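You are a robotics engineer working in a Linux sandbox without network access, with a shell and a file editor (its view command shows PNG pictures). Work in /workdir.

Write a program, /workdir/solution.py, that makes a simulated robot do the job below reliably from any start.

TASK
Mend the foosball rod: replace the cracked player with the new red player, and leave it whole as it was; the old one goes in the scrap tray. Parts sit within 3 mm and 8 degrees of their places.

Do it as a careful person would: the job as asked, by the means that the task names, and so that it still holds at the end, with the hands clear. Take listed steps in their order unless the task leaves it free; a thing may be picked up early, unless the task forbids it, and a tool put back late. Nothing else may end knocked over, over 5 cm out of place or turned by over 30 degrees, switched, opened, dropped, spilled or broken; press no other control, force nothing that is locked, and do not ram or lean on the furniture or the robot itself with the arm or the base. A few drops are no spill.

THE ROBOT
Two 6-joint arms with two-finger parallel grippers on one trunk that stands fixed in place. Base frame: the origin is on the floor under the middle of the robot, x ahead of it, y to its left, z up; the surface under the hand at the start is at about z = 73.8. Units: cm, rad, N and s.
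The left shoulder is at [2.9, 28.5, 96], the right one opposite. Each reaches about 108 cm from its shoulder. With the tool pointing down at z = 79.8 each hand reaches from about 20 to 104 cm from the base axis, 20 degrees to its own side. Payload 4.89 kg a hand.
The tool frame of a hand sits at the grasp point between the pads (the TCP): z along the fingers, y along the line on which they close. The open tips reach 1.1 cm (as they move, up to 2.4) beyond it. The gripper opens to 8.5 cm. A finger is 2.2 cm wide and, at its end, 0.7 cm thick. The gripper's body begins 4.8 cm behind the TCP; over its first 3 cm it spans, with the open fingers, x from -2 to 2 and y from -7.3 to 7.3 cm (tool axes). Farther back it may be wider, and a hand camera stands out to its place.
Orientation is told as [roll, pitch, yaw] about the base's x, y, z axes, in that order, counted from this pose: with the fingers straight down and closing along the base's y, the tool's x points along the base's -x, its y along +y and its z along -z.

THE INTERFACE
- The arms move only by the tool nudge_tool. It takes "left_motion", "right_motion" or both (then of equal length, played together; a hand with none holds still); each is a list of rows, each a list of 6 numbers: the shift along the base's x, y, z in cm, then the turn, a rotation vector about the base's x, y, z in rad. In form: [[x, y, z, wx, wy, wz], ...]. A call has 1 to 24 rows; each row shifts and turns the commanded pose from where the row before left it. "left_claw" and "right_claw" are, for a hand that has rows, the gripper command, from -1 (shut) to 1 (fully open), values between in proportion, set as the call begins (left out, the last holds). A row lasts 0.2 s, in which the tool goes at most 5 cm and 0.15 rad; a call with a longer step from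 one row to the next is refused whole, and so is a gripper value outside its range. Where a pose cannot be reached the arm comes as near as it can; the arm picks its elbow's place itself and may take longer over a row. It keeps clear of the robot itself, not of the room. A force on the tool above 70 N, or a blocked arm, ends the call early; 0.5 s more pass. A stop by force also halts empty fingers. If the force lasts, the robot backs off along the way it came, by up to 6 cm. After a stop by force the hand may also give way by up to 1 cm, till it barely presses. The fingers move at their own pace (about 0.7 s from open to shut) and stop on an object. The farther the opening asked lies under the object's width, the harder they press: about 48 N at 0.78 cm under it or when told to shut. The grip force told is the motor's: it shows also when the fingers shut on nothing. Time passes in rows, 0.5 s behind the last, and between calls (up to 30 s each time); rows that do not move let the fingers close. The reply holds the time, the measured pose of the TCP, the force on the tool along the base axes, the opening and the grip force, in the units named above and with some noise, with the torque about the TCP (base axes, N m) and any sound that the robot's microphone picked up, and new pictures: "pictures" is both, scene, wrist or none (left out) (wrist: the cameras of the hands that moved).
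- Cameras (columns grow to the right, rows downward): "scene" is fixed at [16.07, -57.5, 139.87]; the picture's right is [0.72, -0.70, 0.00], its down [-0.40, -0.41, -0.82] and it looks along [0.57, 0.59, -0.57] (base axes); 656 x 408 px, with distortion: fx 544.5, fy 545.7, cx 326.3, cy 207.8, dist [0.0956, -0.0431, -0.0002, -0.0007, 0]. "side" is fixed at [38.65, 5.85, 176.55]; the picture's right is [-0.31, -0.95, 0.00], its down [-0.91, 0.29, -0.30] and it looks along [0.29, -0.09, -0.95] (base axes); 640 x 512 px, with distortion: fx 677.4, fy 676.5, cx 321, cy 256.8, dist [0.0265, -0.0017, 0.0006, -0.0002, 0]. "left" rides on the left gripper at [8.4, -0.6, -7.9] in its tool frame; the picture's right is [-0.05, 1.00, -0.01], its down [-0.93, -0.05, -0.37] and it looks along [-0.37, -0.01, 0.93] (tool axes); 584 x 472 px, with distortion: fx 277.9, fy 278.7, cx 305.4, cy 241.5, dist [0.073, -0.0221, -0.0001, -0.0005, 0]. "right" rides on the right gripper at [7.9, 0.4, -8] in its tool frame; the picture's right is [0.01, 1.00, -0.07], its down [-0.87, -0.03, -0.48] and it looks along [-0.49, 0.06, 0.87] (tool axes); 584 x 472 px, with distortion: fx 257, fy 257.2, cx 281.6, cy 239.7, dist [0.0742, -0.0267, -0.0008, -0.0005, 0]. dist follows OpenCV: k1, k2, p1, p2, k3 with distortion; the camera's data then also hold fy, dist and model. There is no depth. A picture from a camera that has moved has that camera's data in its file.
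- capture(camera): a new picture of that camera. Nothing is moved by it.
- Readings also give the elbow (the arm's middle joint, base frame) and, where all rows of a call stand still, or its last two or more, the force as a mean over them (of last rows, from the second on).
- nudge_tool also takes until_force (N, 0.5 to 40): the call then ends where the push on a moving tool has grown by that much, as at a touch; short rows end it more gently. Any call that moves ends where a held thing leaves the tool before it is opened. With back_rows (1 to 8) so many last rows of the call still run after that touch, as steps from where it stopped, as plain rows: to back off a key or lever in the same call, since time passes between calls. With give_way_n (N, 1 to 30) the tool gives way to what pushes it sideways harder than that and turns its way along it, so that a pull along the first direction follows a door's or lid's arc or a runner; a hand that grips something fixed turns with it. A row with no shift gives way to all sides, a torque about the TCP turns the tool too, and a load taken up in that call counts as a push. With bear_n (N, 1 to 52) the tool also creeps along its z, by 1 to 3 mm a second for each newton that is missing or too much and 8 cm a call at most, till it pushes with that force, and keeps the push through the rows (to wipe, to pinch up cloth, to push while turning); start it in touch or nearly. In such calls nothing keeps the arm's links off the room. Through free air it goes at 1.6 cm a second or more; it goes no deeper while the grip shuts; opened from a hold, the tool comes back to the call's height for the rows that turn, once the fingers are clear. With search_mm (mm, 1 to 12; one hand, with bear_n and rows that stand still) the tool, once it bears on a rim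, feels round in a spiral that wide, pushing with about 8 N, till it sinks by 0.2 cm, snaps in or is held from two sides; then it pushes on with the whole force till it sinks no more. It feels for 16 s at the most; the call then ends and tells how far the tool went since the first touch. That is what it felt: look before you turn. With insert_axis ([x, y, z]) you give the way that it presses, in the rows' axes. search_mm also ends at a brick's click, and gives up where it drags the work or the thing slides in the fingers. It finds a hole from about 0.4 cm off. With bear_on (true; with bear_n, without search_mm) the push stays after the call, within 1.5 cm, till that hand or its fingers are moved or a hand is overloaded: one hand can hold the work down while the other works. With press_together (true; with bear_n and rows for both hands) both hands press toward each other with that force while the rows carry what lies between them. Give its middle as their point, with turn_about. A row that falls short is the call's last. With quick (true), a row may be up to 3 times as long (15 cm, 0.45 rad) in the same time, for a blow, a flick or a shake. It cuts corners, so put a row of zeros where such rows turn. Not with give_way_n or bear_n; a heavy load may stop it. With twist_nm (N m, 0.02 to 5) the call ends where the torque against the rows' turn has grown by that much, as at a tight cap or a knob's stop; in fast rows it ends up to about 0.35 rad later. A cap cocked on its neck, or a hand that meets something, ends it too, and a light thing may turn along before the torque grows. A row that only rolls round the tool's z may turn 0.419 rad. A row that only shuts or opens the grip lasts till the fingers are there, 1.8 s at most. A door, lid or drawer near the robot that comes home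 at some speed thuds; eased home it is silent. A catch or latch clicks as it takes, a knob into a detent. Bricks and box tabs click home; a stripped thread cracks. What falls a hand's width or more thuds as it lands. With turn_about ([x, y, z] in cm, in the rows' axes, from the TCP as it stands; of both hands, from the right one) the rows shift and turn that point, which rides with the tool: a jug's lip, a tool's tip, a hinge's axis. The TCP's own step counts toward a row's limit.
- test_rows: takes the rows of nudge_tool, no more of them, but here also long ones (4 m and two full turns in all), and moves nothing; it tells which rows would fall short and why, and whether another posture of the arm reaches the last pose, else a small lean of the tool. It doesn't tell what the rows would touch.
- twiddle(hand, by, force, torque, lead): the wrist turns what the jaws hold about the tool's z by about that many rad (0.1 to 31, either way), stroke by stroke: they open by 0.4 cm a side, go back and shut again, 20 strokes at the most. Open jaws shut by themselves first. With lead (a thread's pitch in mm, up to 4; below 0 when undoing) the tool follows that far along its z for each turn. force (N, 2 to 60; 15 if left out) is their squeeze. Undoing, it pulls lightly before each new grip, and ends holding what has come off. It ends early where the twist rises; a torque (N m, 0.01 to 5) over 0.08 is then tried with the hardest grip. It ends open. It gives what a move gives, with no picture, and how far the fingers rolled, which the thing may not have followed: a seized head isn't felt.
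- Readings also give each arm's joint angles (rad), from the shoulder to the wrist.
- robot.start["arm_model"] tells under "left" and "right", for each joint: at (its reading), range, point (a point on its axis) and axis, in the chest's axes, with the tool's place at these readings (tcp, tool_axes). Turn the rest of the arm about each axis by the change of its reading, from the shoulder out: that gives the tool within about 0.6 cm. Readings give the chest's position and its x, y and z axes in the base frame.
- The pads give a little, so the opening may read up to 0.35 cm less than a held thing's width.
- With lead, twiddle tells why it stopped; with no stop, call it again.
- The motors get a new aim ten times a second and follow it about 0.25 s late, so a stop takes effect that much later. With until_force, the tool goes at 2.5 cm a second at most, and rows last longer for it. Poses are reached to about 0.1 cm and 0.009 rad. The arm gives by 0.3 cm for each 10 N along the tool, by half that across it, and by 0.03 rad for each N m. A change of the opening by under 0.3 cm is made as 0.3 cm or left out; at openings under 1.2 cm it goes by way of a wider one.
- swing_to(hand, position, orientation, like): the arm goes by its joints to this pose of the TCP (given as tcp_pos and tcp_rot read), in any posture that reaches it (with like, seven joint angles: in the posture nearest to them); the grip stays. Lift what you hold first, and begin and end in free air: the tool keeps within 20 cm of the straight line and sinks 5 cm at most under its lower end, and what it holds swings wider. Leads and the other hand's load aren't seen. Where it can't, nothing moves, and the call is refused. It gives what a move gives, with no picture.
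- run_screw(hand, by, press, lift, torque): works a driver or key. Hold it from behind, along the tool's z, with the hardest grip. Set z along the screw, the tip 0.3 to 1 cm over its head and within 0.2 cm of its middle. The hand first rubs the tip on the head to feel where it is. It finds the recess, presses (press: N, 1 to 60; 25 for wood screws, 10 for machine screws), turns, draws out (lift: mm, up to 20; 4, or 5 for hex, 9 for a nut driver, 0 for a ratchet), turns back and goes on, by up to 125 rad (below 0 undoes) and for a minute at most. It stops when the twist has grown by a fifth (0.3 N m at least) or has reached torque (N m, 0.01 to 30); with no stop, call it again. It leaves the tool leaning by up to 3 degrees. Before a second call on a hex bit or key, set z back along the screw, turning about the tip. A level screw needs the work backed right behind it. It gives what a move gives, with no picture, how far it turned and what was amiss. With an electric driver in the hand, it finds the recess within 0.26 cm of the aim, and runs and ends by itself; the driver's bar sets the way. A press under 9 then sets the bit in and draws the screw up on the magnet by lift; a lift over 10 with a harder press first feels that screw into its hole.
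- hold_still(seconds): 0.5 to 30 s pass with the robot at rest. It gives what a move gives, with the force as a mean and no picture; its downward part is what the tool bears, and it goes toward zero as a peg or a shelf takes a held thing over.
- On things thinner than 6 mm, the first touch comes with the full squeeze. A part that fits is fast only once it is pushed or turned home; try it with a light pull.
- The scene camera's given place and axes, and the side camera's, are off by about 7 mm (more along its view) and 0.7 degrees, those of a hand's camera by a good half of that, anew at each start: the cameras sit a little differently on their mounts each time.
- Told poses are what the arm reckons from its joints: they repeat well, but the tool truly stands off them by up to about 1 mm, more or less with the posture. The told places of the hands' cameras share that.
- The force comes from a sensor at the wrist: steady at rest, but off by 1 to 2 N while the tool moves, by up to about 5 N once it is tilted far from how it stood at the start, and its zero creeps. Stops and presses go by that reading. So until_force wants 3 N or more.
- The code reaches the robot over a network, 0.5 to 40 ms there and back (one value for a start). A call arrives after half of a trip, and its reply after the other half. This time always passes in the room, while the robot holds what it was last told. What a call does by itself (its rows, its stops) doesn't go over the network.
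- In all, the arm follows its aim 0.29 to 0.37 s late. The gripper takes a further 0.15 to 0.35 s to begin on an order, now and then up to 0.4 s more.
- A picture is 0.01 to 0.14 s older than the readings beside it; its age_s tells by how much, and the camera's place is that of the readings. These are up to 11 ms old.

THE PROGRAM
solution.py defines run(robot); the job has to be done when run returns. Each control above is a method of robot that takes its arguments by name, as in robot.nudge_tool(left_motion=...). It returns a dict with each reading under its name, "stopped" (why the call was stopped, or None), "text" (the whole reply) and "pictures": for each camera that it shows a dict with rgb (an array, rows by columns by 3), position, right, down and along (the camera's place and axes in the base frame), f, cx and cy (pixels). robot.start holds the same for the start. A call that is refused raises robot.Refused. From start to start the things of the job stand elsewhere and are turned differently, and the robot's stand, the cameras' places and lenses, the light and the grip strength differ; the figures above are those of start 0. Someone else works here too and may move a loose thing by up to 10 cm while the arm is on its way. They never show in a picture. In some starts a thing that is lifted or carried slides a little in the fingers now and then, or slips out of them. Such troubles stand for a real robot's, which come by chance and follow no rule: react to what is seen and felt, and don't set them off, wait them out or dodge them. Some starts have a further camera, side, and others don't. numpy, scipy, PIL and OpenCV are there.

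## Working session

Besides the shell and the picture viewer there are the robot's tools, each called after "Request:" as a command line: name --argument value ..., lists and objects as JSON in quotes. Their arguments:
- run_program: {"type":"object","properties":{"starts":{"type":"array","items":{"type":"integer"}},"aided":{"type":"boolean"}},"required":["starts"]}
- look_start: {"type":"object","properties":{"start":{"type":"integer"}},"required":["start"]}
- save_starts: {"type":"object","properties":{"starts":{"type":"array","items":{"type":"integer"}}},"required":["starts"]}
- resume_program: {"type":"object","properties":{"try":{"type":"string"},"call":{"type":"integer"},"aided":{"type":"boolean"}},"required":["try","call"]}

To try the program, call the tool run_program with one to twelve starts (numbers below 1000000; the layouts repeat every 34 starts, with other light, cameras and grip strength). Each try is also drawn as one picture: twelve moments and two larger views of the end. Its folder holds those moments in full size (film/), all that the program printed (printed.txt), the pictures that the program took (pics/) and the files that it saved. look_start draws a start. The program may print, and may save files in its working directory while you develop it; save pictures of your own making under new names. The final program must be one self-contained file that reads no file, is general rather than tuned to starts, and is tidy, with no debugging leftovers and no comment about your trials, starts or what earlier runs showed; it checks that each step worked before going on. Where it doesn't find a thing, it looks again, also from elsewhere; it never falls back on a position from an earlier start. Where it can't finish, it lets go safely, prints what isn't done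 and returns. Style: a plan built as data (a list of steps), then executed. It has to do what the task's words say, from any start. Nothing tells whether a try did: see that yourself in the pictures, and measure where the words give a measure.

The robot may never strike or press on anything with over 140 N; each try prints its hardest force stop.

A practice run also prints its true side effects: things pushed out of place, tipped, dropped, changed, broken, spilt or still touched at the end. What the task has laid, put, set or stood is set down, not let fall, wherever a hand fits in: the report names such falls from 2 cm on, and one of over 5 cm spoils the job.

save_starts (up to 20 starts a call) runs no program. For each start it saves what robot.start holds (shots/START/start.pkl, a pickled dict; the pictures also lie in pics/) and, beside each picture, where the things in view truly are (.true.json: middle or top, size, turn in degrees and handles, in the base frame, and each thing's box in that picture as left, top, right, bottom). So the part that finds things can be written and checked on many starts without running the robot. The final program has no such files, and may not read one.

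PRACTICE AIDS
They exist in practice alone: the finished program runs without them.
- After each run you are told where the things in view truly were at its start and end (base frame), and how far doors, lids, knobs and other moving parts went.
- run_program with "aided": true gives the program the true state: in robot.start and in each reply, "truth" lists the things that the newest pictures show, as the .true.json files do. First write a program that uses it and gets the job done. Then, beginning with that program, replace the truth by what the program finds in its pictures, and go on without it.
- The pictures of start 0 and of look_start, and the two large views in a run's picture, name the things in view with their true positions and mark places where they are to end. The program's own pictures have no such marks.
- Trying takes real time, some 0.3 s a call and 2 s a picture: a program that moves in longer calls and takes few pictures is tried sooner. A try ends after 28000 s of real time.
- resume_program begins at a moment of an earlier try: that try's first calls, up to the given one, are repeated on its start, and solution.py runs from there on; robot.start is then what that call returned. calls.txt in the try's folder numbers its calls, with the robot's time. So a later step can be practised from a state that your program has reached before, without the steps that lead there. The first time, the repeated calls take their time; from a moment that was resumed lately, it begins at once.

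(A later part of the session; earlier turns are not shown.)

```bash
cd /workdir && ls && ls src dev runs && wc -l src/*.py && cat src/p1_geometry.py src/p2_shapes.py
```

```text
dev
pics
runs
shots
solution.py
src
start0
v
dev:
build.sh
cam.py
e1.py
e2.py
e3.py
ed.py
hook.py
ik.py
ik0.py
lib0.py
ls.py
ls.txt
model.py
model2.py
mont.py
sh.sh
sm.sh
t1.py
t2.py
t3.py
t4.py
vt.py
x1.py
x2.py

runs:
003_start0
004_start0
005_start0
005_start12
005_start13
005_start18
005_start2
005_start22
005_start26
005_start3
006_start0
006_start3
007_start0
007_start12
007_start13
007_start22
007_start26
007_start3
007_start5
007_start7
008_start0
008_start12
008_start13
008_start17
008_start22
008_start26
008_start29
008_start3
008_start31
008_start7
009_start12
009_start13
009_start22
009_start26
009_start3
009_start7
010_start12
010_start13
010_start22
010_start26
010_start3

src:
p1_geometry.py
p2_shapes.py
p3_vision.py
p4_motion.py
p5_bench.py
p6_job.py
   73 src/p1_geometry.py
  102 src/p2_shapes.py
  305 src/p3_vision.py
  265 src/p4_motion.py
  261 src/p5_bench.py
  440 src/p6_job.py
 1446 total
"""Mend the foosball rod.

The grip, bumper, top player and spacer come off the upright rod and are parked on the bench,
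the cracked player goes into the scrap tray, and the new player and the parked parts go back on.

Things are found by matching models of their shapes to the pictures. A pose is a 4x4 matrix in
the base frame. A hand always keeps its jaws' line level, so it is told by a "stance" of five
numbers: x, y, z, heading and tilt. Units: cm, rad, N.
"""
from dataclasses import dataclass, field, replace
from functools import cache
from itertools import chain, islice, pairwise, product

import cv2
import numpy as np
from scipy.sparse.csgraph import dijkstra
from scipy.spatial.transform import Rotation

# ------------------------------------------------------------------------------------ geometry

UP = np.array([0.0, 0.0, 1.0])
DEG = np.pi / 180
QUARTER = np.pi / 2


def frame(shift=(0, 0, 0), turn=(0, 0, 0)):
    """The pose with this position and this rotation vector."""
    pose = np.eye(4)
    pose[:3, :3] = cv2.Rodrigues(np.array(turn, float))[0]
    pose[:3, 3] = shift
    return pose


def carry(pose, points):
    """Points given in a pose's own axes, in the axes that the pose is given in."""
    return np.asarray(points, float) @ pose[:3, :3].T + pose[:3, 3]


def moved(pose, shift=(0, 0, 0), turn=(0, 0, 0)):
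    """A pose turned about its own origin and shifted, both in the base's axes."""
    return frame(pose[:3, 3] + shift, turn) @ frame(-pose[:3, 3]) @ pose


def slid(pose, by):
    """A pose slid over the bench by (x, y, yaw)."""
    return moved(pose, (by[0], by[1], 0), UP * by[2])


def bearing(vector):
    return np.arctan2(vector[1], vector[0])


def toward(heading):
    return np.array([np.cos(heading), np.sin(heading), 0.0])


def wrap(angle):
    return (angle + np.pi) % (2 * np.pi) - np.pi


def length(vectors):
    return np.linalg.norm(vectors, axis=-1)


def unit(vectors):
    return vectors / np.maximum(length(vectors), 1e-9)[..., None]


def grid(*axes):
    """Every combination of the axes' values, one to a row."""
    return np.stack(np.meshgrid(*axes, indexing="ij"), -1).reshape(-1, len(axes)).astype(float)


# -------------------------------------------------------------------------------------- shapes


@dataclass(eq=False)
class Solid:
    """A convex piece of a thing, and the colour by which it stands out from its surroundings."""
    colour: str | None
    corners: np.ndarray
    printed: bool = False        # lies on another solid's face

    def at(self, pose):
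        return Solid(self.colour, carry(pose, self.corners), self.printed)


def block(colour, x, half_y, z, rounding=0.12):
    inset = np.array([rounding, -rounding])
    core = grid(x + inset, (-half_y, half_y) + inset, z + inset)
    outward = np.sign(core - core.mean(0))[:, None] * unit(grid((0, 1), (0, 1), (0, 1))[1:])
    return Solid(colour, (core[:, None] + rounding * outward).reshape(-1, 3))


def lathe(colour, profile, x=0.0, y=0.0):
    """A solid of revolution about an upright axis, from (radius, height) pairs."""
    angles = np.arange(0, 360, 15) * DEG
    return Solid(colour, np.array([(x + r * np.cos(a), y + r * np.sin(a), z)
                                   for r, z in profile for a in angles]))


def ball(colour, x, radius):
    angles = np.arange(-80, 81, 20) * DEG
    return lathe(colour, radius * np.c_[np.cos(angles), np.sin(angles)], x)


def placed(solids, pose):
    return [solid.at(pose) for solid in solids]


def player_solids(leg):
    return [block("red", (-1.05, 1.3), 0.8, (-1, 1)),
            ball("red", -1.77, 0.68),
            block("white", (1.3, 2.35), 0.73, (-0.85, 0.85)),
            block(leg, (2.35, 4.05), 0.44, (-0.6, 0.6)),
            block("black", (4.05, 5.0), 0.58, (-1, 1))]


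@dataclass(eq=False)
class Kind:
    """A kind of part. Its origin is the middle of its bore, z the bore, x toward a player's feet."""
    solids: list
    width: float                 # between the jaws
    hold_at: float               # height over the origin at which the jaws take it
    bite: float                  # how far the finger tips reach past that point
    squeeze_to: float = 0.0      # the opening asked for; rubber is held lightly, to stay round
    round: bool = True
    press_fit: bool = False      # closed at the top, and pushed onto the rod's end

    def __post_init__(self):
        self.corners = np.vstack([solid.corners for solid in self.solids])
        self.low, self.high = self.corners.min(0), self.corners.max(0)
        self.middle = (self.low + self.high) / 2

    def resting(self, pose, level):
        """The pose raised or lowered until the part rests on this level."""
        return moved(pose, UP * (level - carry(pose, self.corners)[:, 2].min()))

    def faces(self):
        """The ways it can lie: upright, then on its side."""
        return [frame(), frame(turn=(0, QUARTER, 0) if self.round else (QUARTER, 0, 0))]


PLAYER = Kind(player_solids("red"), 1.7, 0.0, 0.7, round=False)
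CRACKED = Kind(player_solids(None), 1.7, 0.0, 0.7, round=False)
SPACER = Kind([lathe("white", [(0.75, -1.8), (0.75, 1.8)])], 1.48, 0.3, 1.2)
BUMPER = Kind([lathe("black", [(0.93, -0.9), (1.13, -0.4), (1.13, 0.4), (0.93, 0.9)])],
              2.26, 0.0, 0.7, squeeze_to=1.9)
GRIP = Kind([lathe("black", [(1.08, -3.0), (1.27, 0.5), (1.22, 3.3), (0.7, 3.65), (0.1, 3.75)]),
             lathe("black", [(1.3, -3.75), (1.3, -3.2)])], 2.54, 1.3, 1.5, press_fit=True)

# The stand's origin is on the bench under the rod; x points as the players' feet, y to the back.
STAND = [block("green", (-5.48, 5.48), 3.48, (0, 0.6)),
         block("green", (-1.9, 1.9), 1.6, (0.6, 3.25))]
STAND += [lathe(None, [(0.32, 0.65), (0.2, 0.8)], x, y) for x in (-4.6, 4.6) for y in (-2.6, 2.6)]
ROD_TOP, ROD_WIDTH = 24.4, 0.8
STACK = {"lower bumper": (BUMPER, 4.3), "bottom player": (PLAYER, 6.18),
         "lower spacer": (SPACER, 8.97), "cracked player": (CRACKED, 11.75),
         "spacer": (SPACER, 14.55), "top player": (PLAYER, 17.34),
         "bumper": (BUMPER, 19.24), "grip": (GRIP, 25.15)}
WHOLE_ROD = STAND + [solid for kind, seat in STACK.values()
                     for solid in placed(kind.solids, frame(UP * seat))]

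TRAY_HALF, TRAY_RIM, TRAY_FLOOR = np.array([6.5, 5.0]), 2.8, 0.35
TRAY = [Solid("grey", np.vstack([lathe(None, [(0.8, 0.1), (1.0, TRAY_RIM)], x, y).corners
                                 for x, y in grid((-1, 1), (-1, 1)) * (TRAY_HALF - 1)]))]

# The leaflet's origin is the middle of its front edge. It leans back, and bears a dark panel.
LEAFLET_LEAN = frame(UP * 0.15, (62 * DEG, 0, 0))
LEAFLET = placed([Solid(None, grid((-21, 21), np.linspace(0, 29.7, 7), (0,))),
                  Solid("dark", grid((4.8, 15.5), (1.35, 8.1), (0,)), printed=True)], LEAFLET_LEAN)
LEAFLET_STRIPS = placed([Solid(None, grid((x, x + 10.5), (y, y + 7.4), (0,)))
                         for x, y in grid(np.arange(-21, 21, 10.5), np.arange(4) * 7.4)], LEAFLET_LEAN)
```

```bash
cd /workdir && cat src/p3_vision.py
```

```text
# -------------------------------------------------------------------------------------- vision

# Brightness, red against green, and green against blue, from the logarithms of R, G and B.
OPPONENTS = np.array([[0.33, 0.45, 0.22], [1, -1, 0], [0, 1, -1]], np.float32)
EDGE_WEIGHTS = np.array([1.0, 1.6, 0.9], np.float32)
COLOURS = ("red", "green", "black", "white", "grey", "dark")


def sample(image, pixels):
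    """The image's values at fractional pixels, given as an array of shape (n, m, 2)."""
    return cv2.remap(image, np.clip(pixels, -9, 9999).astype(np.float32), None, cv2.INTER_LINEAR,
                     borderMode=cv2.BORDER_REPLICATE)


class View:
    """A picture with its camera's geometry.

    `mount` is the correction to the camera's told pose, shared by all pictures of that camera.
    `hand` holds the spheres (x, y, z, radius) of the gripper that carries it.
    """

    def __init__(self, picture, mount=None, hand=()):
        self.picture = picture
        self.mount = np.eye(4) if mount is None else mount
        self.hand = hand
        axes = np.column_stack([picture[name] for name in ("right", "down", "along")])
        self.told = frame(picture["position"], Rotation.from_matrix(axes).as_rotvec())
        self.size = picture["rgb"].shape[:2]
        self.tones = np.log(picture["rgb"].astype(np.float32) + 16) @ OPPONENTS.T
        self.colours = self._colours()
        self._slopes = {}

    @property
    def pose(self):
        return self.told @ self.mount

    def _colours(self):
        """How far each pixel stands out from its surroundings in each of COLOURS, -1 to 1."""
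        coarse = cv2.resize(self.picture["rgb"], None, fx=0.25, fy=0.25,
                            interpolation=cv2.INTER_AREA)
        ground = cv2.resize(cv2.medianBlur(coarse, 35), self.size[::-1])
        ground = np.log(ground.astype(np.float32) + 16) @ OPPONENTS.T
        light, red, yellow = np.moveaxis(cv2.GaussianBlur(self.tones, (0, 0), 0.8) - ground, -1, 0)
        grey = -(red + yellow) / 0.25
        maps = (red / 0.3, -red / 0.3, np.minimum(-light / 0.45, 1.5 * grey),
                np.minimum(grey + np.maximum(light, 0) / 0.4, (light + 0.75) / 0.3),
                grey, -light / 0.45)
        return np.tanh(1.3 * np.stack(maps, -1))

    def slopes(self, blur):
        """The products xx, xy and yy of the picture's gradients at about this blur."""
        blur = 0.8 * 2.0 ** np.clip(np.round(np.log2(blur / 0.8)), 0, 3)
        if blur not in self._slopes:
            soft = cv2.GaussianBlur(self.tones * EDGE_WEIGHTS, (0, 0), blur) * np.hypot(blur, 0.9)
            dy, dx = np.gradient(soft, axis=(0, 1))
            self._slopes[blur] = np.stack([dx * dx, dx * dy, dy * dy], -1).sum(2).astype("f")
        return self._slopes[blur]

    def contrast(self, pixels, normals, blur=0.8):
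        """How strong an edge crosses these normals at these pixels; a clear one has 1 or more."""
        xx, xy, yy = np.moveaxis(sample(self.slopes(blur), pixels), -1, 0)
        nx, ny = normals[..., 0], normals[..., 1]
        across = xx * nx * nx + 2 * xy * nx * ny + yy * ny * ny
        return np.sqrt(np.maximum(across - 1.5 * (xx + yy - across), 0)) / 0.1

    def project(self, points):
        return self.pixels(carry(np.linalg.inv(self.pose), points))

    def pixels(self, local):
        """Pixels of points that are given in the camera's axes."""
        data = self.picture
        k1, k2, p1, p2, k3 = data.get("dist", np.zeros(5))
        depth = np.maximum(local[..., 2], 0.3)
        x, y = local[..., 0] / depth, local[..., 1] / depth
        r2 = np.minimum(x * x + y * y, 3.0)
        gain = 1 + r2 * (k1 + r2 * (k2 + r2 * k3)) + 2 * (p1 * y + p2 * x)
        return np.stack([data["f"] * (x * gain + p2 * r2) + data["cx"],
                         data.get("fy", data["f"]) * (y * gain + p1 * r2) + data["cy"]], -1)

    def distance(self, points):
        return length(points - self.pose[:3, 3])

    def scale(self, point):
        """Pixels to a centimetre at this point."""
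        return self.picture["f"] / self.distance(point)

    def index(self, pixels):
        """Row and column of the nearest pixel in the picture."""
        return (np.clip(pixels[..., 1] + 0.5, 0, self.size[0] - 1).astype(int),
                np.clip(pixels[..., 0] + 0.5, 0, self.size[1] - 1).astype(int))

    def paint(self, solids):
        """Which solid shows at each pixel (-1: none), and the corners round each one's outline."""
        labels = np.full(self.size, -1, np.int16)
        rims = {}
        for i in np.argsort([0 if solid.printed else -self.distance(solid.corners.mean(0))
                             for solid in solids]):
            pixels = np.clip(self.project(solids[i].corners), -3000, 3000).astype(np.float32)
            hull = cv2.convexHull(pixels, returnPoints=False)[:, 0]
            cv2.fillConvexPoly(labels, np.round(pixels[hull] * 8).astype(np.int32), int(i), shift=3)
            rims[i] = solids[i].corners[hull]
        return labels, rims

    def sight(self, screens=()):
        """How far the camera sees at each pixel, past its own hand and these solids."""
        depths = [self.distance(solid.corners.mean(0)) for solid in screens] + [1e4]
        depth = np.array(depths, np.float32)[self.paint(screens)[0]]
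        shell = unit(grid(*[(-1, -0.4, 0.4, 1)] * 3))
        for sphere in self.hand:
            pixels = np.clip(self.project(sphere[:3] + sphere[3] * shell), -3000, 3000)
            cv2.fillConvexPoly(depth, cv2.convexHull(pixels.astype(np.int32)), 0)
        depth[[0, -1]] = depth[:, [0, -1]] = 0
        return cv2.erode(depth, np.ones((3, 3), np.uint8))


class Sketch:
    """What a view should show of some solids: points on their outlines and inside them."""

    def __init__(self, view, solids, sight):
        self.view = view
        labels, rims = view.paint(solids)
        points, ahead, owners = [], [], []
        self.patches = {}
        for i, rim in rims.items():
            loop = np.vstack([rim, rim[:1]])
            way = np.r_[0, np.cumsum(length(np.diff(view.project(loop), axis=0)))]
            stops = np.linspace(0, way[-1], int(np.clip(way[-1] / 4, 12, 90)), endpoint=False)
            for found, offset in ((points, 0.2), (ahead, 0.4)):
                found.append(np.column_stack([np.interp(stops + offset, way, c) for c in loop.T]))
            owners += [i] * len(stops)
            if solids[i].colour:
                middle, spokes = points[-1].mean(0), points[-1][::len(stops) // 10]
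                inner = np.vstack([middle + share * (spokes - middle) for share in (0.35, 0.7)])
                at = view.index(view.project(inner))
                shown = (labels[at] == i) & (sight[at] > view.distance(inner))
                self.patches.setdefault(solids[i].colour, []).extend(inner[shown])
        points, owners = np.vstack(points), np.array(owners)
        pixels = view.project(points)
        normals = unit(view.project(np.vstack(ahead)) - pixels)[:, ::-1] * (1, -1)
        front = labels[view.index(pixels - 1.3 * normals)] == owners
        shown = front & (sight[view.index(pixels)] > view.distance(points))
        self.share = shown.sum() / max(front.sum(), 1) if shown.sum() > 5 else 0.0
        self.points, self.normals, self.owners = points[shown], normals[shown], owners[shown]

    def profiles(self, offsets, shift=(0, 0)):
        """The contrast found at these distances out from each outline point."""
        normals = self.normals[:, None]
        pixels = self.view.project(self.points)[:, None] + shift + normals * offsets[:, None]
        return self.view.contrast(pixels, normals)

    def best_shift(self, reach):
        """The shift in the picture, of so many pixels at most, that lays the outline on edges."""
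        shifts = grid(*[np.arange(-reach, reach + 1)] * 2)
        pixels = self.view.project(self.points) + shifts[:, None]
        return shifts[np.tanh(self.view.contrast(pixels, self.normals)).sum(1).argmax()]

    def edges(self, reach, shift=(0, 0)):
        """For each outline point the pixel of the nearest good edge, and how sure that is."""
        offsets = np.arange(-reach, reach + 0.01, 0.25)
        strength = cv2.GaussianBlur(self.profiles(offsets, shift), (9, 1), 2)
        inner = strength[:, 1:-1]
        peaks = np.where((inner >= strength[:, :-2]) & (inner > strength[:, 2:]), inner, 0)
        best = (np.tanh(peaks) * np.exp(-(offsets[1:-1] / reach) ** 2)).argmax(1)
        pixels = self.view.project(self.points) + shift + self.normals * offsets[best + 1, None]
        return pixels, np.tanh(peaks[np.arange(len(best)), best]) ** 2


def solve(misfit, guess, spread, sureness, tolerance):
    """Robust least squares: the values, within about `spread` of zero, with the least misfit."""
    values = np.array(guess, float)
    for _ in range(4):
        errors = misfit(values)
        slopes = np.column_stack([(misfit(values + step) - errors) / 1e-4
                                  for step in 1e-4 * np.eye(len(values))])
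        weighted = slopes.T * sureness / (1 + (errors / tolerance) ** 2)
        values -= np.linalg.solve(weighted @ slopes + np.diag(spread ** -2.0),
                                  weighted @ errors + values / spread ** 2)
    return values


def fit(solids, pose_of, spread, views, screens=(), mount_of=None, jump=0.0):
    """Draw the solids' outlines onto the edges in the views; return the values that do so.

    `pose_of(values)` places the solids; `mount_of(values)`, if given, moves the camera on its
    mount. The first guess, all zeros, may be off by `jump` cm in any picture.
    """
    spread = np.array(spread, float)
    values = np.zeros(len(spread))
    sights = [view.sight(screens) for view in views]
    for turn, reach in enumerate((3.0, 3.0, 2.5, 2.0, 2.0)):
        pose, matches, sureness = pose_of(values), [], []
        for view, sight in zip(views, sights):
            sketch = Sketch(view, placed(solids, pose), sight)
            if sketch.share:
                leap = min(int(jump * view.scale(sketch.points.mean(0))), 25) if turn == 0 else 0
                pixels, sure = sketch.edges(reach, sketch.best_shift(leap))
                own = carry(np.linalg.inv(pose), sketch.points)
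                matches.append((view, own, sketch.normals, pixels))
                sureness.append(sure)
        if not matches:
            break

        def misfit(trial, matches=matches):
            errors = []
            for view, own, normals, pixels in matches:
                camera = view.told @ mount_of(trial) if mount_of else view.pose
                drawn = view.pixels(carry(np.linalg.inv(camera) @ pose_of(trial), own))
                errors.append(((drawn - pixels) * normals).sum(1))
            return np.concatenate(errors)

        values = solve(misfit, values, spread, np.concatenate(sureness), 0.7 if turn else 3.0)
        if mount_of:
            views[0].mount[:] = mount_of(values)
    return values


def slide_points(points, pose, slides):
    """Where points of a thing at this pose come to by each slide (x, y, yaw)."""
    x, y, z = (np.asarray(points) - pose[:3, 3]).T
    dx, dy, yaw = slides.T[..., None]
    cos, sin = np.cos(yaw), np.sin(yaw)
    return np.stack([cos * x - sin * y + dx, sin * x + cos * y + dy, z + 0 * yaw], -1) + pose[:3, 3]


def rate_colours(solids, pose, slides, views, sights):
    """A quick rating of each slide of a thing, by its colours alone."""
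    patches = {}
    for solid in placed(solids, pose):
        if solid.colour:
            middle, reach = solid.corners.mean(0), np.ptp(solid.corners, axis=0)
            spokes = solid.corners[::len(solid.corners) // 8 + 1] - middle
            patches.setdefault(solid.colour, []).extend(
                middle + 0.6 * spokes if reach.max() > 3 else [middle])
    ratings = []
    for colour, points in patches.items():
        points, total, weight = slide_points(points, pose, slides), 0.0, 0.0
        for view, sight in zip(views, sights):
            at = view.index(view.project(points))
            shown = sight[at] > view.distance(points)
            total += (view.colours[(*at, COLOURS.index(colour))] * shown).mean(1)
            weight += shown.mean(1)
        ratings.append(total / np.maximum(weight, 0.75))
    return (np.mean(ratings, 0) + np.min(ratings, 0)) / 2


def rate(solids, pose, slides, views, sights, blur=0.0):
    """How well each slide of a thing matches the views' edges and colours, at best 1."""
    total, weight = np.zeros(len(slides)), 0.0
    for view, sight in zip(views, sights):
        sketch = Sketch(view, placed(solids, pose), sight)
        if sketch.share:
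            pixels = view.project(slide_points(sketch.points, pose, slides))
            softness = max(blur * view.scale(pose[:3, 3]), 0.8)
            edges = np.tanh(view.contrast(pixels, sketch.normals, softness)).mean(1)
            colours = [view.colours[(*view.index(view.project(slide_points(points, pose, slides))),
                                     COLOURS.index(colour))].mean(1)
                       for colour, points in sketch.patches.items() if points]
            total += sketch.share * (edges + sum(colours) / max(len(colours), 1)) / 2
            weight += sketch.share
    return total / max(weight, 0.75)


def locate(solids, poses, slides, views, screens=(), step=0.6, tries=12):
    """Find a thing among the given slides of the given poses, which lie `step` cm apart.

    Returns the best pose and its rating.
    """
    sights = [view.sight(screens) for view in views]
    yaws = np.unique(slides[:, 2])
    guesses = []
    for start in poses:
        rough = rate_colours(solids, start, slides, views, sights)
        for _ in range(tries):
            near = length(slides[:, :2] - slides[rough.argmax(), :2]) < 3.5 * step
            order = np.flatnonzero(near)[np.argsort(-rough[near])]
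            best_of_yaw = np.sort(np.unique(slides[order, 2], return_index=True)[1])
            guesses += [slid(start, slides[i]) for i in order[best_of_yaw[:6]]]
            rough[near] -= 2
    for pitch, twist, keep in ((1, 8, 6), (0.6, 5, 3), (0.3, 2.5, 2), (0.12, 1, 1)):
        around = grid(*[np.arange(-3, 4) * pitch * step] * 2,
                      np.arange(-1, 2) * twist * DEG if len(yaws) > 1 else [0])
        ratings = [rate(solids, guess, around, views, sights, 0.6 * pitch * step)
                   for guess in guesses]
        best = np.argsort([-rating.max() for rating in ratings])[:keep]
        guesses = [slid(guesses[i], around[ratings[i].argmax()]) for i in best]
    return guesses[0], ratings[best[0]].max()


def rating_at(solids, pose, views, screens=()):
    return rate(solids, pose, np.zeros((1, 3)), views, [view.sight(screens) for view in views])[0]


def settle(solids, pose, views, screens, turns=True):
    """Refine the pose of a thing that rests on the bench. Returns it with its rating."""
    spread = (0.3, 0.3, 0.1 if turns else 1e-4)
    pose = slid(pose, fit(solids, lambda by: slid(pose, by), spread, views, screens))
    return pose, rating_at(solids, pose, views, screens)


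def follow_up(solids, pose, views, screens, turns=True):
    """Find a thing again within a centimetre or two of its last pose."""
    near = grid([0], [0], np.array([0, -12, 12] if turns else [0]) * DEG)
    return settle(solids, locate(solids, [pose], near, views, screens, 0.4, 1)[0], views, screens, turns)
```

```bash
cd /workdir && cat src/p4_motion.py src/p5_bench.py
```

```text
# -------------------------------------------------------------------------------------- motion

UPPER_ARM, FOREARM, WRIST_OFFSET, WRIST_LINK, WRIST_TO_TCP = 42.5, 39.2, 13.4, 10.0, 24.2
LONGEST_STRETCH = 80.7
WIDE_OPEN = 8.5
PAD_HALF = 1.1
EMPTY_PACE, LADEN_PACE = (4.0, 4.0, 4.0), (1.8, 1.8, 3.5)     # cm to a row along x, y and z


class Setback(Exception):
    """A step went wrong in a way that another look and another try may mend."""


class GiveUp(Exception):
    """The job can't be finished."""


def tool_pose(stances):
    """The tool's pose in a stance: its fingers lean from straight down toward the heading."""
    stances = np.asarray(stances, float)
    heading, tilt = stances[..., 3], stances[..., 4, None]
    ahead = np.stack([np.cos(heading), np.sin(heading), 0 * heading], -1)
    pose = np.tile(np.eye(4), stances.shape[:-1] + (1, 1))
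    pose[..., :3, :] = np.stack([-ahead * np.cos(tilt) - UP * np.sin(tilt), np.cross(UP, ahead),
                                 ahead * np.sin(tilt) - UP * np.cos(tilt), stances[..., :3]], -1)
    return pose


def stance_of(poses):
    heading = np.arctan2(-poses[..., 0, 1], poses[..., 1, 1])
    tilt = np.arctan2(-poses[..., 2, 0], -poses[..., 2, 2])
    return np.concatenate([poses[..., :3, 3], heading[..., None], tilt[..., None]], -1)


def raised(stances, height):
    return stances + np.multiply.outer(height, [0, 0, 1, 0, 0])


def backed(stances, distance):
    """Stances drawn back along the fingers."""
    stances = np.array(stances, float)
    stances[..., :3] -= distance * tool_pose(stances)[..., :3, 2]
    return stances


def tip_reach(gap):
    """How far the finger tips reach past the TCP; they swing back as they open."""
    return np.sqrt(5.7 ** 2 - (gap / 2 - 0.55) ** 2) - 3.28


def finger_spheres(gap):
    """Spheres (x, y, z, radius), in the tool's axes, that fill the fingers at this opening."""
    y, tip = gap / 2, tip_reach(gap)
    finger = [(x, y + 0.38, tip - 0.4, 0.42) for x in (-0.7, 0, 0.7)]
    finger += [(x, y + 0.55, tip - back, 0.62) for x in (-0.55, 0.55) for back in (1.2, 2.1)]
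    finger += [(0, y + 1.0, tip - 3.3, 1.3), (0, y + 1.9, tip - 4.9, 1.9),
               (0, 0.6 * y + 3.3, -4.5, 1.9), (0, 0.22 * y + 4.6, -6.5, 2.0), (0, 1.6, -6.6, 2.4)]
    return np.vstack([finger, np.array(finger) * (1, -1, 1, 1)])


def spheres_at(poses, spheres):
    centres = spheres[:, :3] @ np.swapaxes(poses[..., :3, :3], -1, -2) + poses[..., None, :3, 3]
    return np.concatenate([centres, np.broadcast_to(spheres[:, 3:], centres.shape[:-1] + (1,))], -1)


def part_spheres(kind, pose):
    """A row of spheres that covers a part at this pose."""
    half = (kind.high - kind.low) / 2
    radius = np.sort(half)[1]
    end = np.eye(3)[half.argmax()] * (half.max() - 0.8 * radius)
    centres = carry(pose, kind.middle + np.linspace(-1, 1, 5)[:, None] * end)
    return np.c_[centres, np.full(5, 1.1 * radius)]


class Boxes:
    """Things to keep clear of, as upright or leaning boxes: (pose, low corner, high corner)."""

    def __init__(self, boxes):
        self.boxes = [(np.linalg.inv(pose @ frame(np.add(low, high) / 2)), np.subtract(high, low) / 2)
                      for pose, low, high in boxes]

    def distance(self, points):
        flat = np.reshape(points, (-1, 3))
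        nearest = np.full(len(flat), 1e4)
        for inverse, half in self.boxes:
            outside = np.maximum(np.abs(carry(inverse, flat)) - half, 0)
            nearest = np.minimum(nearest, np.einsum("ij,ij->i", outside, outside))
        return np.sqrt(nearest).reshape(np.shape(points)[:-1])


class Arm:
    """One arm with its gripper and its camera."""

    def __init__(self, robot, side):
        self.robot, self.side = robot, side
        self.reply = robot.start
        self.mirror = 1 if side == "right" else -1
        self.base = np.add(robot.start["chest position"], robot.start["arm_model"][side]["point"][0])
        self.mount = np.eye(4)
        self.calibrated = False
        self.load = None         # the part in the fingers
        self.hold = None         # its pose in the tool's axes
        camera = robot.start["pictures"].get(side) or robot.capture(camera=side)["pictures"][side]
        lens = np.array(camera["position"])
        self.lens, housing = carry(np.linalg.inv(self.tool), [lens, lens - 1.4 * camera["along"]])
        self.body = np.array([(*housing, 2.9), (5.0, 0, -11.5, 2.2), (0, 0, -11.5, 4.3),
                              *grid([-4.4], (-0.8, 0.8), (-9.3, -11.2), [1.5]),
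                              (0, 0, -15.5, 4.8), (0, 0, -20, 5.3), (0, 0, -25, 6.5)])

    def reading(self, name):
        return np.array(self.reply[f"{self.side}_{name}"])

    @property
    def tool(self):
        turn = Rotation.from_euler("xyz", self.reading("tcp_rot")).as_rotvec()
        return frame(self.reading("tcp_pos"), turn) @ np.diag([-1.0, 1, -1, 1])

    @property
    def stance(self):
        return self.unwound(stance_of(self.tool))

    @property
    def gap(self):
        return float(self.reading("finger_gap"))

    @property
    def lost_load(self):
        return "left the tool" in (self.reply["stopped"] or "") or self.gap < ROD_WIDTH + 0.25

    def swing(self, stances):
        """How far the heading is turned from the plane in which the arm bends."""
        wrist = backed(stances, WRIST_TO_TCP)[..., :2] - self.base[:2]
        aside = np.arcsin(np.minimum(WRIST_OFFSET / length(wrist), 1))
        return wrap(stances[..., 3] - np.arctan2(wrist[..., 1], wrist[..., 0]) + self.mirror * aside)

    def unwound(self, stances):
        """The stances with headings counted the way round that the wrist can turn."""
        stances = np.array(stances, float)
        swing = self.swing(stances)
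        stances[..., 3] = wrap(stances[..., 3] - swing) + swing
        return stances

    def posture(self, stances):
        """The shoulder's distance to the wrist (inf past a joint's range), and spheres round it."""
        poses, wrist = tool_pose(stances), backed(stances, WRIST_TO_TCP)[:, :3]
        plane = stances[:, 3] - self.swing(stances)
        inward = self.mirror * np.c_[-np.sin(plane), np.cos(plane), 0 * plane]
        link = self.mirror * np.cross(poses[:, :3, 2], inward)
        sound = (length(link) > 0.35) & ((unit(link) * poses[:, :3, 0]).sum(1) < np.cos(0.25))
        knuckle = wrist - WRIST_LINK * unit(link)
        root = knuckle - WRIST_OFFSET * inward
        stretch = length(root - self.base)
        joints = np.stack([knuckle, (knuckle + root) / 2, root], 1)
        return (np.where(sound & (stretch > 25), stretch, np.inf),
                np.concatenate([joints, np.full((len(stances), 3, 1), 7.0)], -1))

    def room(self, stances, gap, boxes, level, extra=()):
        """Each stance's clearance from the boxes, or -1 where it is out of reach or too low."""
        stretch, joints = self.posture(stances)
        hand = np.vstack([finger_spheres(gap), self.body, *extra])
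        spheres = np.concatenate([spheres_at(tool_pose(stances), hand), joints], 1)
        height = (spheres[..., 2] - spheres[..., 3]).min(1) - level
        possible = (stretch < LONGEST_STRETCH) & (height > 0.05)
        room = np.full(len(stances), -1.0)
        spheres = spheres[possible]
        room[possible] = (boxes.distance(spheres[..., :3]) - spheres[..., 3]).min(1)
        return room

    def look(self, at_load=False):
        """A new picture from this hand's camera."""
        picture = self.robot.capture(camera=self.side)["pictures"][self.side]
        return self.view(picture, at_load)

    def view(self, picture, at_load=False):
        hand = [finger_spheres(self.gap)] + ([] if at_load else self.load_spheres())
        return View(picture, self.mount, spheres_at(self.tool, np.vstack(hand)))

    def load_spheres(self):
        return [part_spheres(self.load.kind, self.hold)] if self.load else []

    def nudge(self, rows, gap=None, **options):
        """Play rows of motion. Returns why they were stopped, if they were."""
        if gap is not None:
            options[f"{self.side}_claw"] = float(np.clip(2 * gap / WIDE_OPEN - 1, -1, 1))
        for batch in np.array_split(np.array(rows, float), -(-len(rows) // 24)):
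            self.reply = self.robot.nudge_tool(**{f"{self.side}_motion": batch.tolist()}, **options)
            stopped = self.reply["stopped"]
            if self.load and self.lost_load:
                raise Setback(f"the {self.load.name} slipped out of the fingers")
            if stopped:
                return stopped
        return None

    def stay(self, rows=2, **options):
        return self.nudge(np.zeros((rows, 6)), **options)

    def shift(self, by, pace, **options):
        """Go straight, `pace` cm to a row, without turning."""
        count = max(int(np.ceil(length(by) / pace)), 1)
        return self.nudge([np.r_[by, 0, 0, 0] / count] * count, **options)

    def follow(self, stances, **options):
        poses = np.concatenate([[self.tool], tool_pose(stances)])
        turns = Rotation.from_matrix(poses[1:, :3, :3] @ np.swapaxes(poses[:-1, :3, :3], 1, 2))
        return self.nudge(np.c_[np.diff(poses[:, :3, 3], axis=0), turns.as_rotvec()], **options)

    def trim(self, stance):
        """Come exactly to a stance that is near and in free air."""
        stance = self.unwound(stance)
        for _ in range(3):
            error = stance - self.stance
            if length(error[:2]) < 0.06 and np.abs(error[2:] * (1, 10, 10)).max() < 0.12:
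                break
            self.follow(leg(self.stance, stance))


def rows_for(way, pace=EMPTY_PACE):
    """How many rows a change of stance takes."""
    return np.maximum(length(way[..., :3] / pace), length(way[..., 3:]) / 0.135)


def leg(start, end, pace=EMPTY_PACE):
    """The stances, one to a row, of a straight move that begins and ends gently."""
    rows = rows_for(end - start, pace)
    ramp = [0.3, 0.7] if rows > 1 else [0.3]
    steps = np.r_[ramp, np.ones(max(int(np.ceil(rows - 2)), 0)), ramp[::-1]]
    return start + (end - start) * (np.cumsum(steps) / steps.sum())[:, None]


def route(arm, goal, room):
    """A short way to a stance that keeps clear, as `room(stances)` tells, or None."""
    ends = np.array([arm.stance, arm.unwound(goal)])
    room_at_ends = np.clip(room(ends), -0.5, 2.0)
    if room_at_ends[1] < 0:
        return None

    def free(stances):
        """The clearance wanted grows with the distance from the ends, which may be tight."""
        gone = length((stances[:, None] - ends) * (1, 1, 1, 5, 5))
        return room(stances) > np.minimum((0.7 * room_at_ends - 0.3 + 0.1 * gone).min(1), 2.2)

    @cache
    def clear(i, j):
        count = int(3.3 * rows_for(stops[j] - stops[i])) + 2
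        return free(np.linspace(stops[i], stops[j], count)[1:]).all()

    asides = [0 * UP] + [far * toward(turn * DEG) for far in (7, 18) for turn in range(0, 360, 60)]
    detours = np.array([np.r_[aside + up * UP, 0, 0] for aside in asides for up in (0, 6, 13, 21, 30)])
    detours = np.vstack([end + detours[1:] for end in ends])
    stops = np.vstack([ends, detours[free(detours)]])
    costs = rows_for(stops[:, None] - stops) + 0.02 * length(stops[:, None] - stops) + 2
    while True:
        before = dijkstra(costs, indices=0, return_predecessors=True)[1]
        if before[1] < 0:
            return None
        path = [1]
        while path[0]:
            path.insert(0, before[path[0]])
        blocked = [pair for pair in pairwise(path) if not clear(*pair)]
        if not blocked:
            pace = LADEN_PACE if arm.load else EMPTY_PACE
            return np.vstack([leg(stops[i], stops[j], pace) for i, j in pairwise(path)])
        costs[tuple(np.transpose(blocked))] = np.inf


# ----------------------------------------------------------------------------------- the bench

BENCH_LEVEL = 74.0                                  # roughly; it is measured at the stand
WORK_AREA = np.array([(-40.0, -24.0), (37.0, 30.0)])  # round the stand, in its axes


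@dataclass(eq=False)
class Part:
    name: str
    kind: Kind
    seat: float                     # height of its middle when it is on the rod
    on_rod: bool = True
    pose: np.ndarray | None = None  # where it lies when it is off the rod, if that is known
    misses: list = field(default_factory=list)    # places where it seemed to lie, but didn't


class Bench:
    """What is known of the things on the bench."""

    def __init__(self):
        self.stand = self.leaflet = self.tray = None
        self.bare_spots = np.zeros((0, 3))
        self.parts = {name: Part(name, kind, seat) for name, (kind, seat) in STACK.items()}
        self.parts["new player"] = Part("new player", PLAYER, STACK["cracked player"][1], False)

    @property
    def level(self):
        return BENCH_LEVEL if self.stand is None else self.stand[2, 3]

    def seat(self, part):
        return self.stand @ frame(UP * part.seat)

    def pose(self, part):
        return self.seat(part) if part.on_rod else part.pose

    def others(self, but):
        """The parts whose poses are known, with these poses."""
        known = [(part, self.pose(part)) for part in self.parts.values() if part is not but]
        return [(part, pose) for part, pose in known if pose is not None]

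    def in_tray(self, points, margin=0.0):
        return (np.abs(carry(np.linalg.inv(self.tray), points)[..., :2]) < TRAY_HALF - margin).all(-1)

    def boxes(self, but=None):
        """Everything to keep clear of, with margins, except the bench's top and one part."""
        if self.stand is None:
            return Boxes([(frame(), (45, -150, 0), (150, 150, BENCH_LEVEL + 30.5))])
        (left, _), (right, _) = WORK_AREA
        boxes = [(self.stand, low, high) for low, high in (
            ((-5.6, -3.6, 0), (5.6, 3.6, 0.8)), ((-3.5, -1.7, 0), (2.1, 1.7, 3.4)),
            ((-0.45, -0.45, 0), (0.45, 0.45, ROD_TOP)),
            # Other people's work lies to both sides, and a wall is at the back.
            ((-120, -30, 0), (left - 2, 50, 6)), ((right, -30, 0), (120, 50, 6)),
            ((-120, 10, 0), (left - 4, 50, 28)), ((right + 10, 10, 0), (120, 50, 28)),
            ((-120, 42, 0), (120, 80, 40)))]
        if self.leaflet is None:
            boxes.append((self.stand, (-20, 10, 0), (50, 50, 27)))
        else:
            boxes.append((self.leaflet @ LEAFLET_LEAN, (-22, -1, -8), (22, 30.5, 1)))
            boxes.append((self.leaflet, (-22, 0, 0), (22, 20, 1)))
        if self.tray is not None and but != "tray":
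            outer, inner = TRAY_HALF + 0.3, TRAY_HALF - 0.6
            for turn, corner in product((0, np.pi), ((inner[0], -outer[1]), (-outer[0], inner[1]))):
                boxes.append((self.tray @ frame(turn=UP * turn), (*corner, 0), (*outer, TRAY_RIM + 0.2)))
        boxes += [(pose, part.kind.low - 0.15, part.kind.high + 0.15) for part, pose in self.others(but)]
        return Boxes(boxes)

    def screens(self, but=None):
        """The solids that may hide one part, or the tray."""
        solids = placed(STAND[:2], self.stand)
        for part, pose in self.others(but):
            solids += placed(part.kind.solids, pose)
        return solids + ([] if self.leaflet is None else placed(LEAFLET_STRIPS, self.leaflet))

    def search_slides(self, step, yaws, but):
        """Slides from the stand to every free place of the work area."""
        spots = carry(self.stand, grid(*[np.arange(a, b, step) for a, b in WORK_AREA.T], [1.0]))
        spots = spots[self.boxes(but).distance(spots) > 0.15] - self.stand[:3, 3]
        return np.c_[np.repeat(spots[:, :2], len(yaws), 0), np.tile(yaws, len(spots))]

    def note_bare_spots(self, views):
        """Keep the spots near the stand round which the pictures show nothing but bench."""
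        spots = carry(self.stand, grid(np.arange(-27, 28, 3), np.arange(-15, 10, 3), [0]))
        disc = grid(*[np.arange(-4, 5)] * 2, [0])
        points = spots[:, None] + disc[length(disc) < 4.5]
        wood = np.zeros(points.shape[:2], bool)
        for view in views:
            pixels = view.project(points)
            shown = view.sight(self.screens())[view.index(pixels)] > view.distance(points)
            if shown.any():
                tones = sample(cv2.GaussianBlur(view.tones, (0, 0), 1.5), pixels)
                light, red, yellow = np.moveaxis(tones - np.median(tones[shown], 0), -1, 0)
                wood |= shown & (light > -0.7) & (np.abs(red) < 0.16) & (np.abs(red + yellow) < 0.4)
        self.bare_spots = spots[wood.mean(1) > 0.93]

    def parking(self, part, attitude):
        """Poses, with their costs, in which a part may be set aside on the face of `attitude`."""
        local = carry(np.linalg.inv(self.stand), self.bare_spots)
        room = self.boxes(part).distance(self.bare_spots + 0.5 * UP)
        # Near the rod, with room around it; and what can roll well back from the bench's edge.
        costs = (0.3 * np.maximum(8 - room, 0) + 0.05 * length(local)
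                 + 0.15 * np.maximum((2 if part.kind.round else -9) - local[:, 1], 0))
        for other, pose in self.others(part):
            if not other.on_rod:
                costs += 0.08 * np.maximum(14 - length(self.bare_spots - pose[:3, 3]), 0)
        fits = np.flatnonzero(room > (part.kind.high - part.kind.low).max() / 2 + 0.8)
        return [(self.lay(part, attitude, self.bare_spots[i], yaw), costs[i])
                for i in fits[np.argsort(costs[fits])[:40]] for yaw in np.arange(0, 360, 30) * DEG]

    def scrapping(self, part, attitude):
        """Poses, with their costs, in which a part lies well inside the tray."""
        goals = []
        for x, y, yaw in grid((-2, -1, 0, 1, 2), (-1.5, 0, 1.5), np.arange(0, 360, 15) * DEG):
            pose = self.lay(part, attitude, carry(self.tray, (x, y, TRAY_FLOOR)), yaw)
            corners = carry(np.linalg.inv(self.tray) @ pose, part.kind.corners)
            margin = (TRAY_HALF - np.abs(corners[:, :2])).min()
            if margin > 1.1:
                goals.append((pose, 2.7 - margin))
        return goals

    def standing_aside(self, part, _attitude):
        return self.parking(part, self.stand)

    def seating(self, part, _attitude):
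        """Poses, with their costs, of a part on the rod. A round one is best turned as it was."""
        yaws = np.arange(0, 360, 30) if part.kind.round else [0]
        return [(slid(self.seat(part), (0, 0, yaw * DEG)), 2.0 * (yaw != 0)) for yaw in yaws]

    @staticmethod
    def lay(part, attitude, spot, yaw):
        """The pose of a part that is turned by `yaw` and rests with its middle over a spot."""
        pose = moved(attitude, turn=UP * yaw)
        return part.kind.resting(moved(pose, spot - carry(pose, part.kind.middle)), spot[2])


# ---------------------------------------------------------------------------- choosing a grasp

STAND_OFF = 5.0                                     # from here the hand looks, then closes in
OVER_ROD, OVER_BENCH = 1.5, 4.0                     # how high a part is lifted before it travels
END_FOR_END = frame(turn=(np.pi, 0, 0))
ROD_TILTS = np.array([27, 34, 41]) * DEG            # these keep the gripper's body off the rod
BENCH_TILTS = np.array([10, 27, 38, -10, -30, -52]) * DEG


@dataclass
class Transfer:
    """One pick and one put."""
    cost: float
    arm: Arm
    hold: np.ndarray       # the part's pose in the tool's axes
    width: float           # of the part between the jaws
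    opening: float         # of the jaws as they come and go
    start: np.ndarray      # the part's pose before
    goal: np.ndarray | None = None

    def stance(self, pose):
        return stance_of(pose @ np.linalg.inv(self.hold))


def upright(pose):
    return abs(pose[2, 2]) > 0.7


def grasps(kind, pose, tilts):
    """The ways to take a part: (stance, width between the jaws, extra cost)."""
    point = carry(pose, UP * kind.hold_at)
    if not kind.round:
        along = bearing(pose[:3, 0])
        ways = [(along + turn, point, kind.width if upright(pose) else 2.0, 0) for turn in (0, np.pi)]
        ways += [(along + turn, carry(pose, kind.middle), 7.45, 4) for turn in (-QUARTER, QUARTER)]
    elif upright(pose):
        ways = [(bearing(pose[:3, 0]) + turn * DEG, point, kind.width, 0) for turn in range(0, 360, 30)]
    else:
        ways = [(bearing(pose[:3, 2]) + turn, point, kind.width, 0) for turn in (0, np.pi)]
    floor = carry(pose, kind.corners)[:, 2].min()
    for (heading, middle, width, cost), tilt in product(ways, tilts):
        tip = backed(np.r_[middle, heading, tilt], -kind.bite)
        tip[2] = max(tip[2], floor + 0.2 + PAD_HALF * abs(np.sin(tilt)))
        yield backed(tip, tip_reach(width)), width, cost


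def strain(arm, stances, opening, boxes, level, lift):
    """The cost of coming to each stance with open jaws and of lifting from it; inf if barred."""
    checks = [stances, backed(stances, STAND_OFF / 2), backed(stances, STAND_OFF),
              raised(stances, lift / 2), raised(stances, lift)]
    room, stretch = np.full(len(stances), 9.0), np.zeros(len(stances))
    for check in checks:
        alive = room > 0.15
        room[alive] = np.minimum(room[alive], arm.room(check[alive], opening, boxes, level))
        stretch = np.maximum(stretch, arm.posture(check)[0])
    costs = (np.maximum(2.5 - room, 0) + 0.3 * np.maximum(stretch - 75, 0)
             + 0.12 * arm.swing(stances) ** 2)
    return np.where(room > 0.15, costs, np.inf)


def lift_for(bench, part, pose):
    """How far a part has to rise from this pose to be free, and whether it is on the rod there."""
    on_rod = length(pose[:3, 3] - bench.seat(part)[:3, 3]) < 0.5
    return (ROD_TOP + OVER_ROD - part.seat - part.kind.low[2] if on_rod else OVER_BENCH), on_rod


def picks(bench, arm, part, pose, for_rod):
    """The grasps, cheapest first, by which one arm can take a part; they have no goal yet."""
    kind, boxes = part.kind, bench.boxes(part)
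    lift, from_rod = lift_for(bench, part, pose)
    at_rod = from_rod or for_rod
    tilts = ROD_TILTS if at_rod else BENCH_TILTS
    starts = [pose] if upright(pose) or kind.press_fit else [pose, pose @ END_FOR_END]
    found = []
    for start in starts if upright(pose) or not for_rod else ():
        for stance, width, cost in grasps(kind, start, tilts):
            for spare, penalty in () if at_rod and width > kind.width else ((2.2, 0), (0.9, 1.5)):
                opening = min(width + spare, WIDE_OPEN)
                effort = strain(arm, stance[None], opening, boxes, bench.level, lift)[0]
                if np.isfinite(effort):
                    found.append(Transfer(cost + penalty + effort + 2 * abs(stance[4] - tilts[0]), arm,
                                          np.linalg.inv(tool_pose(stance)) @ start, width, opening, start))
                    break
    return sorted(found, key=lambda way: way.cost)


def puts(bench, part, way, goals):
    """The transfers, cheapest first, to those of the goals that can be reached with this grasp."""
    arm = way.arm
    targets, costs = (np.array(column) for column in zip(*goals))
    tools = targets @ np.linalg.inv(way.hold)
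    stances = arm.unwound(stance_of(tools))
    sound = np.flatnonzero((np.abs(tools[:, 2, 1]) < 0.05) & (np.abs(stances[:, 4]) < 66 * DEG))
    costs += way.cost + 0.15 * np.abs(stances[:, 3] - arm.unwound(way.stance(way.start))[3])
    costs[sound] += strain(arm, stances[sound], way.opening, bench.boxes(part), bench.level,
                           lift_for(bench, part, targets[0])[0])
    return [replace(way, cost=costs[i], goal=targets[i])
            for i in sound[np.argsort(costs[sound])] if np.isfinite(costs[i])]


def transfers(bench, arm, part, pose, goals):
    """The ways, cheapest first, in which one arm can bring a part to one of the goals."""
    if not goals:
        return []
    grips = picks(bench, arm, part, pose, lift_for(bench, part, goals[0][0])[1])
    useful = islice(filter(None, (puts(bench, part, way, goals) for way in grips)), 6)
    return sorted(chain(*useful), key=lambda way: way.cost)


def next_transfer(bench, arms, part, pose, goals_for, regrasps):
    """The first transfer on a way to the goals with so many stops on the bench, or None."""
    if not regrasps:
        goals = goals_for(part, pose)
        return next((way for arm in arms for way in transfers(bench, arm, part, pose, goals)), None)
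    for arm, attitude in product(arms, [bench.stand] if upright(pose) else [bench.stand, pose]):
        tried = []
        for way in transfers(bench, arm, part, pose, bench.parking(part, attitude)):
            alike = any(np.allclose(way.goal[:3, :3], other[:3, :3], atol=0.1)
                        and length(way.goal[:3, 3] - other[:3, 3]) < 15 for other in tried)
            if not alike and len(tried) < 16:
                tried.append(way.goal)
                if next_transfer(bench, arms, part, way.goal, goals_for, regrasps - 1):
                    return way
    return None
```

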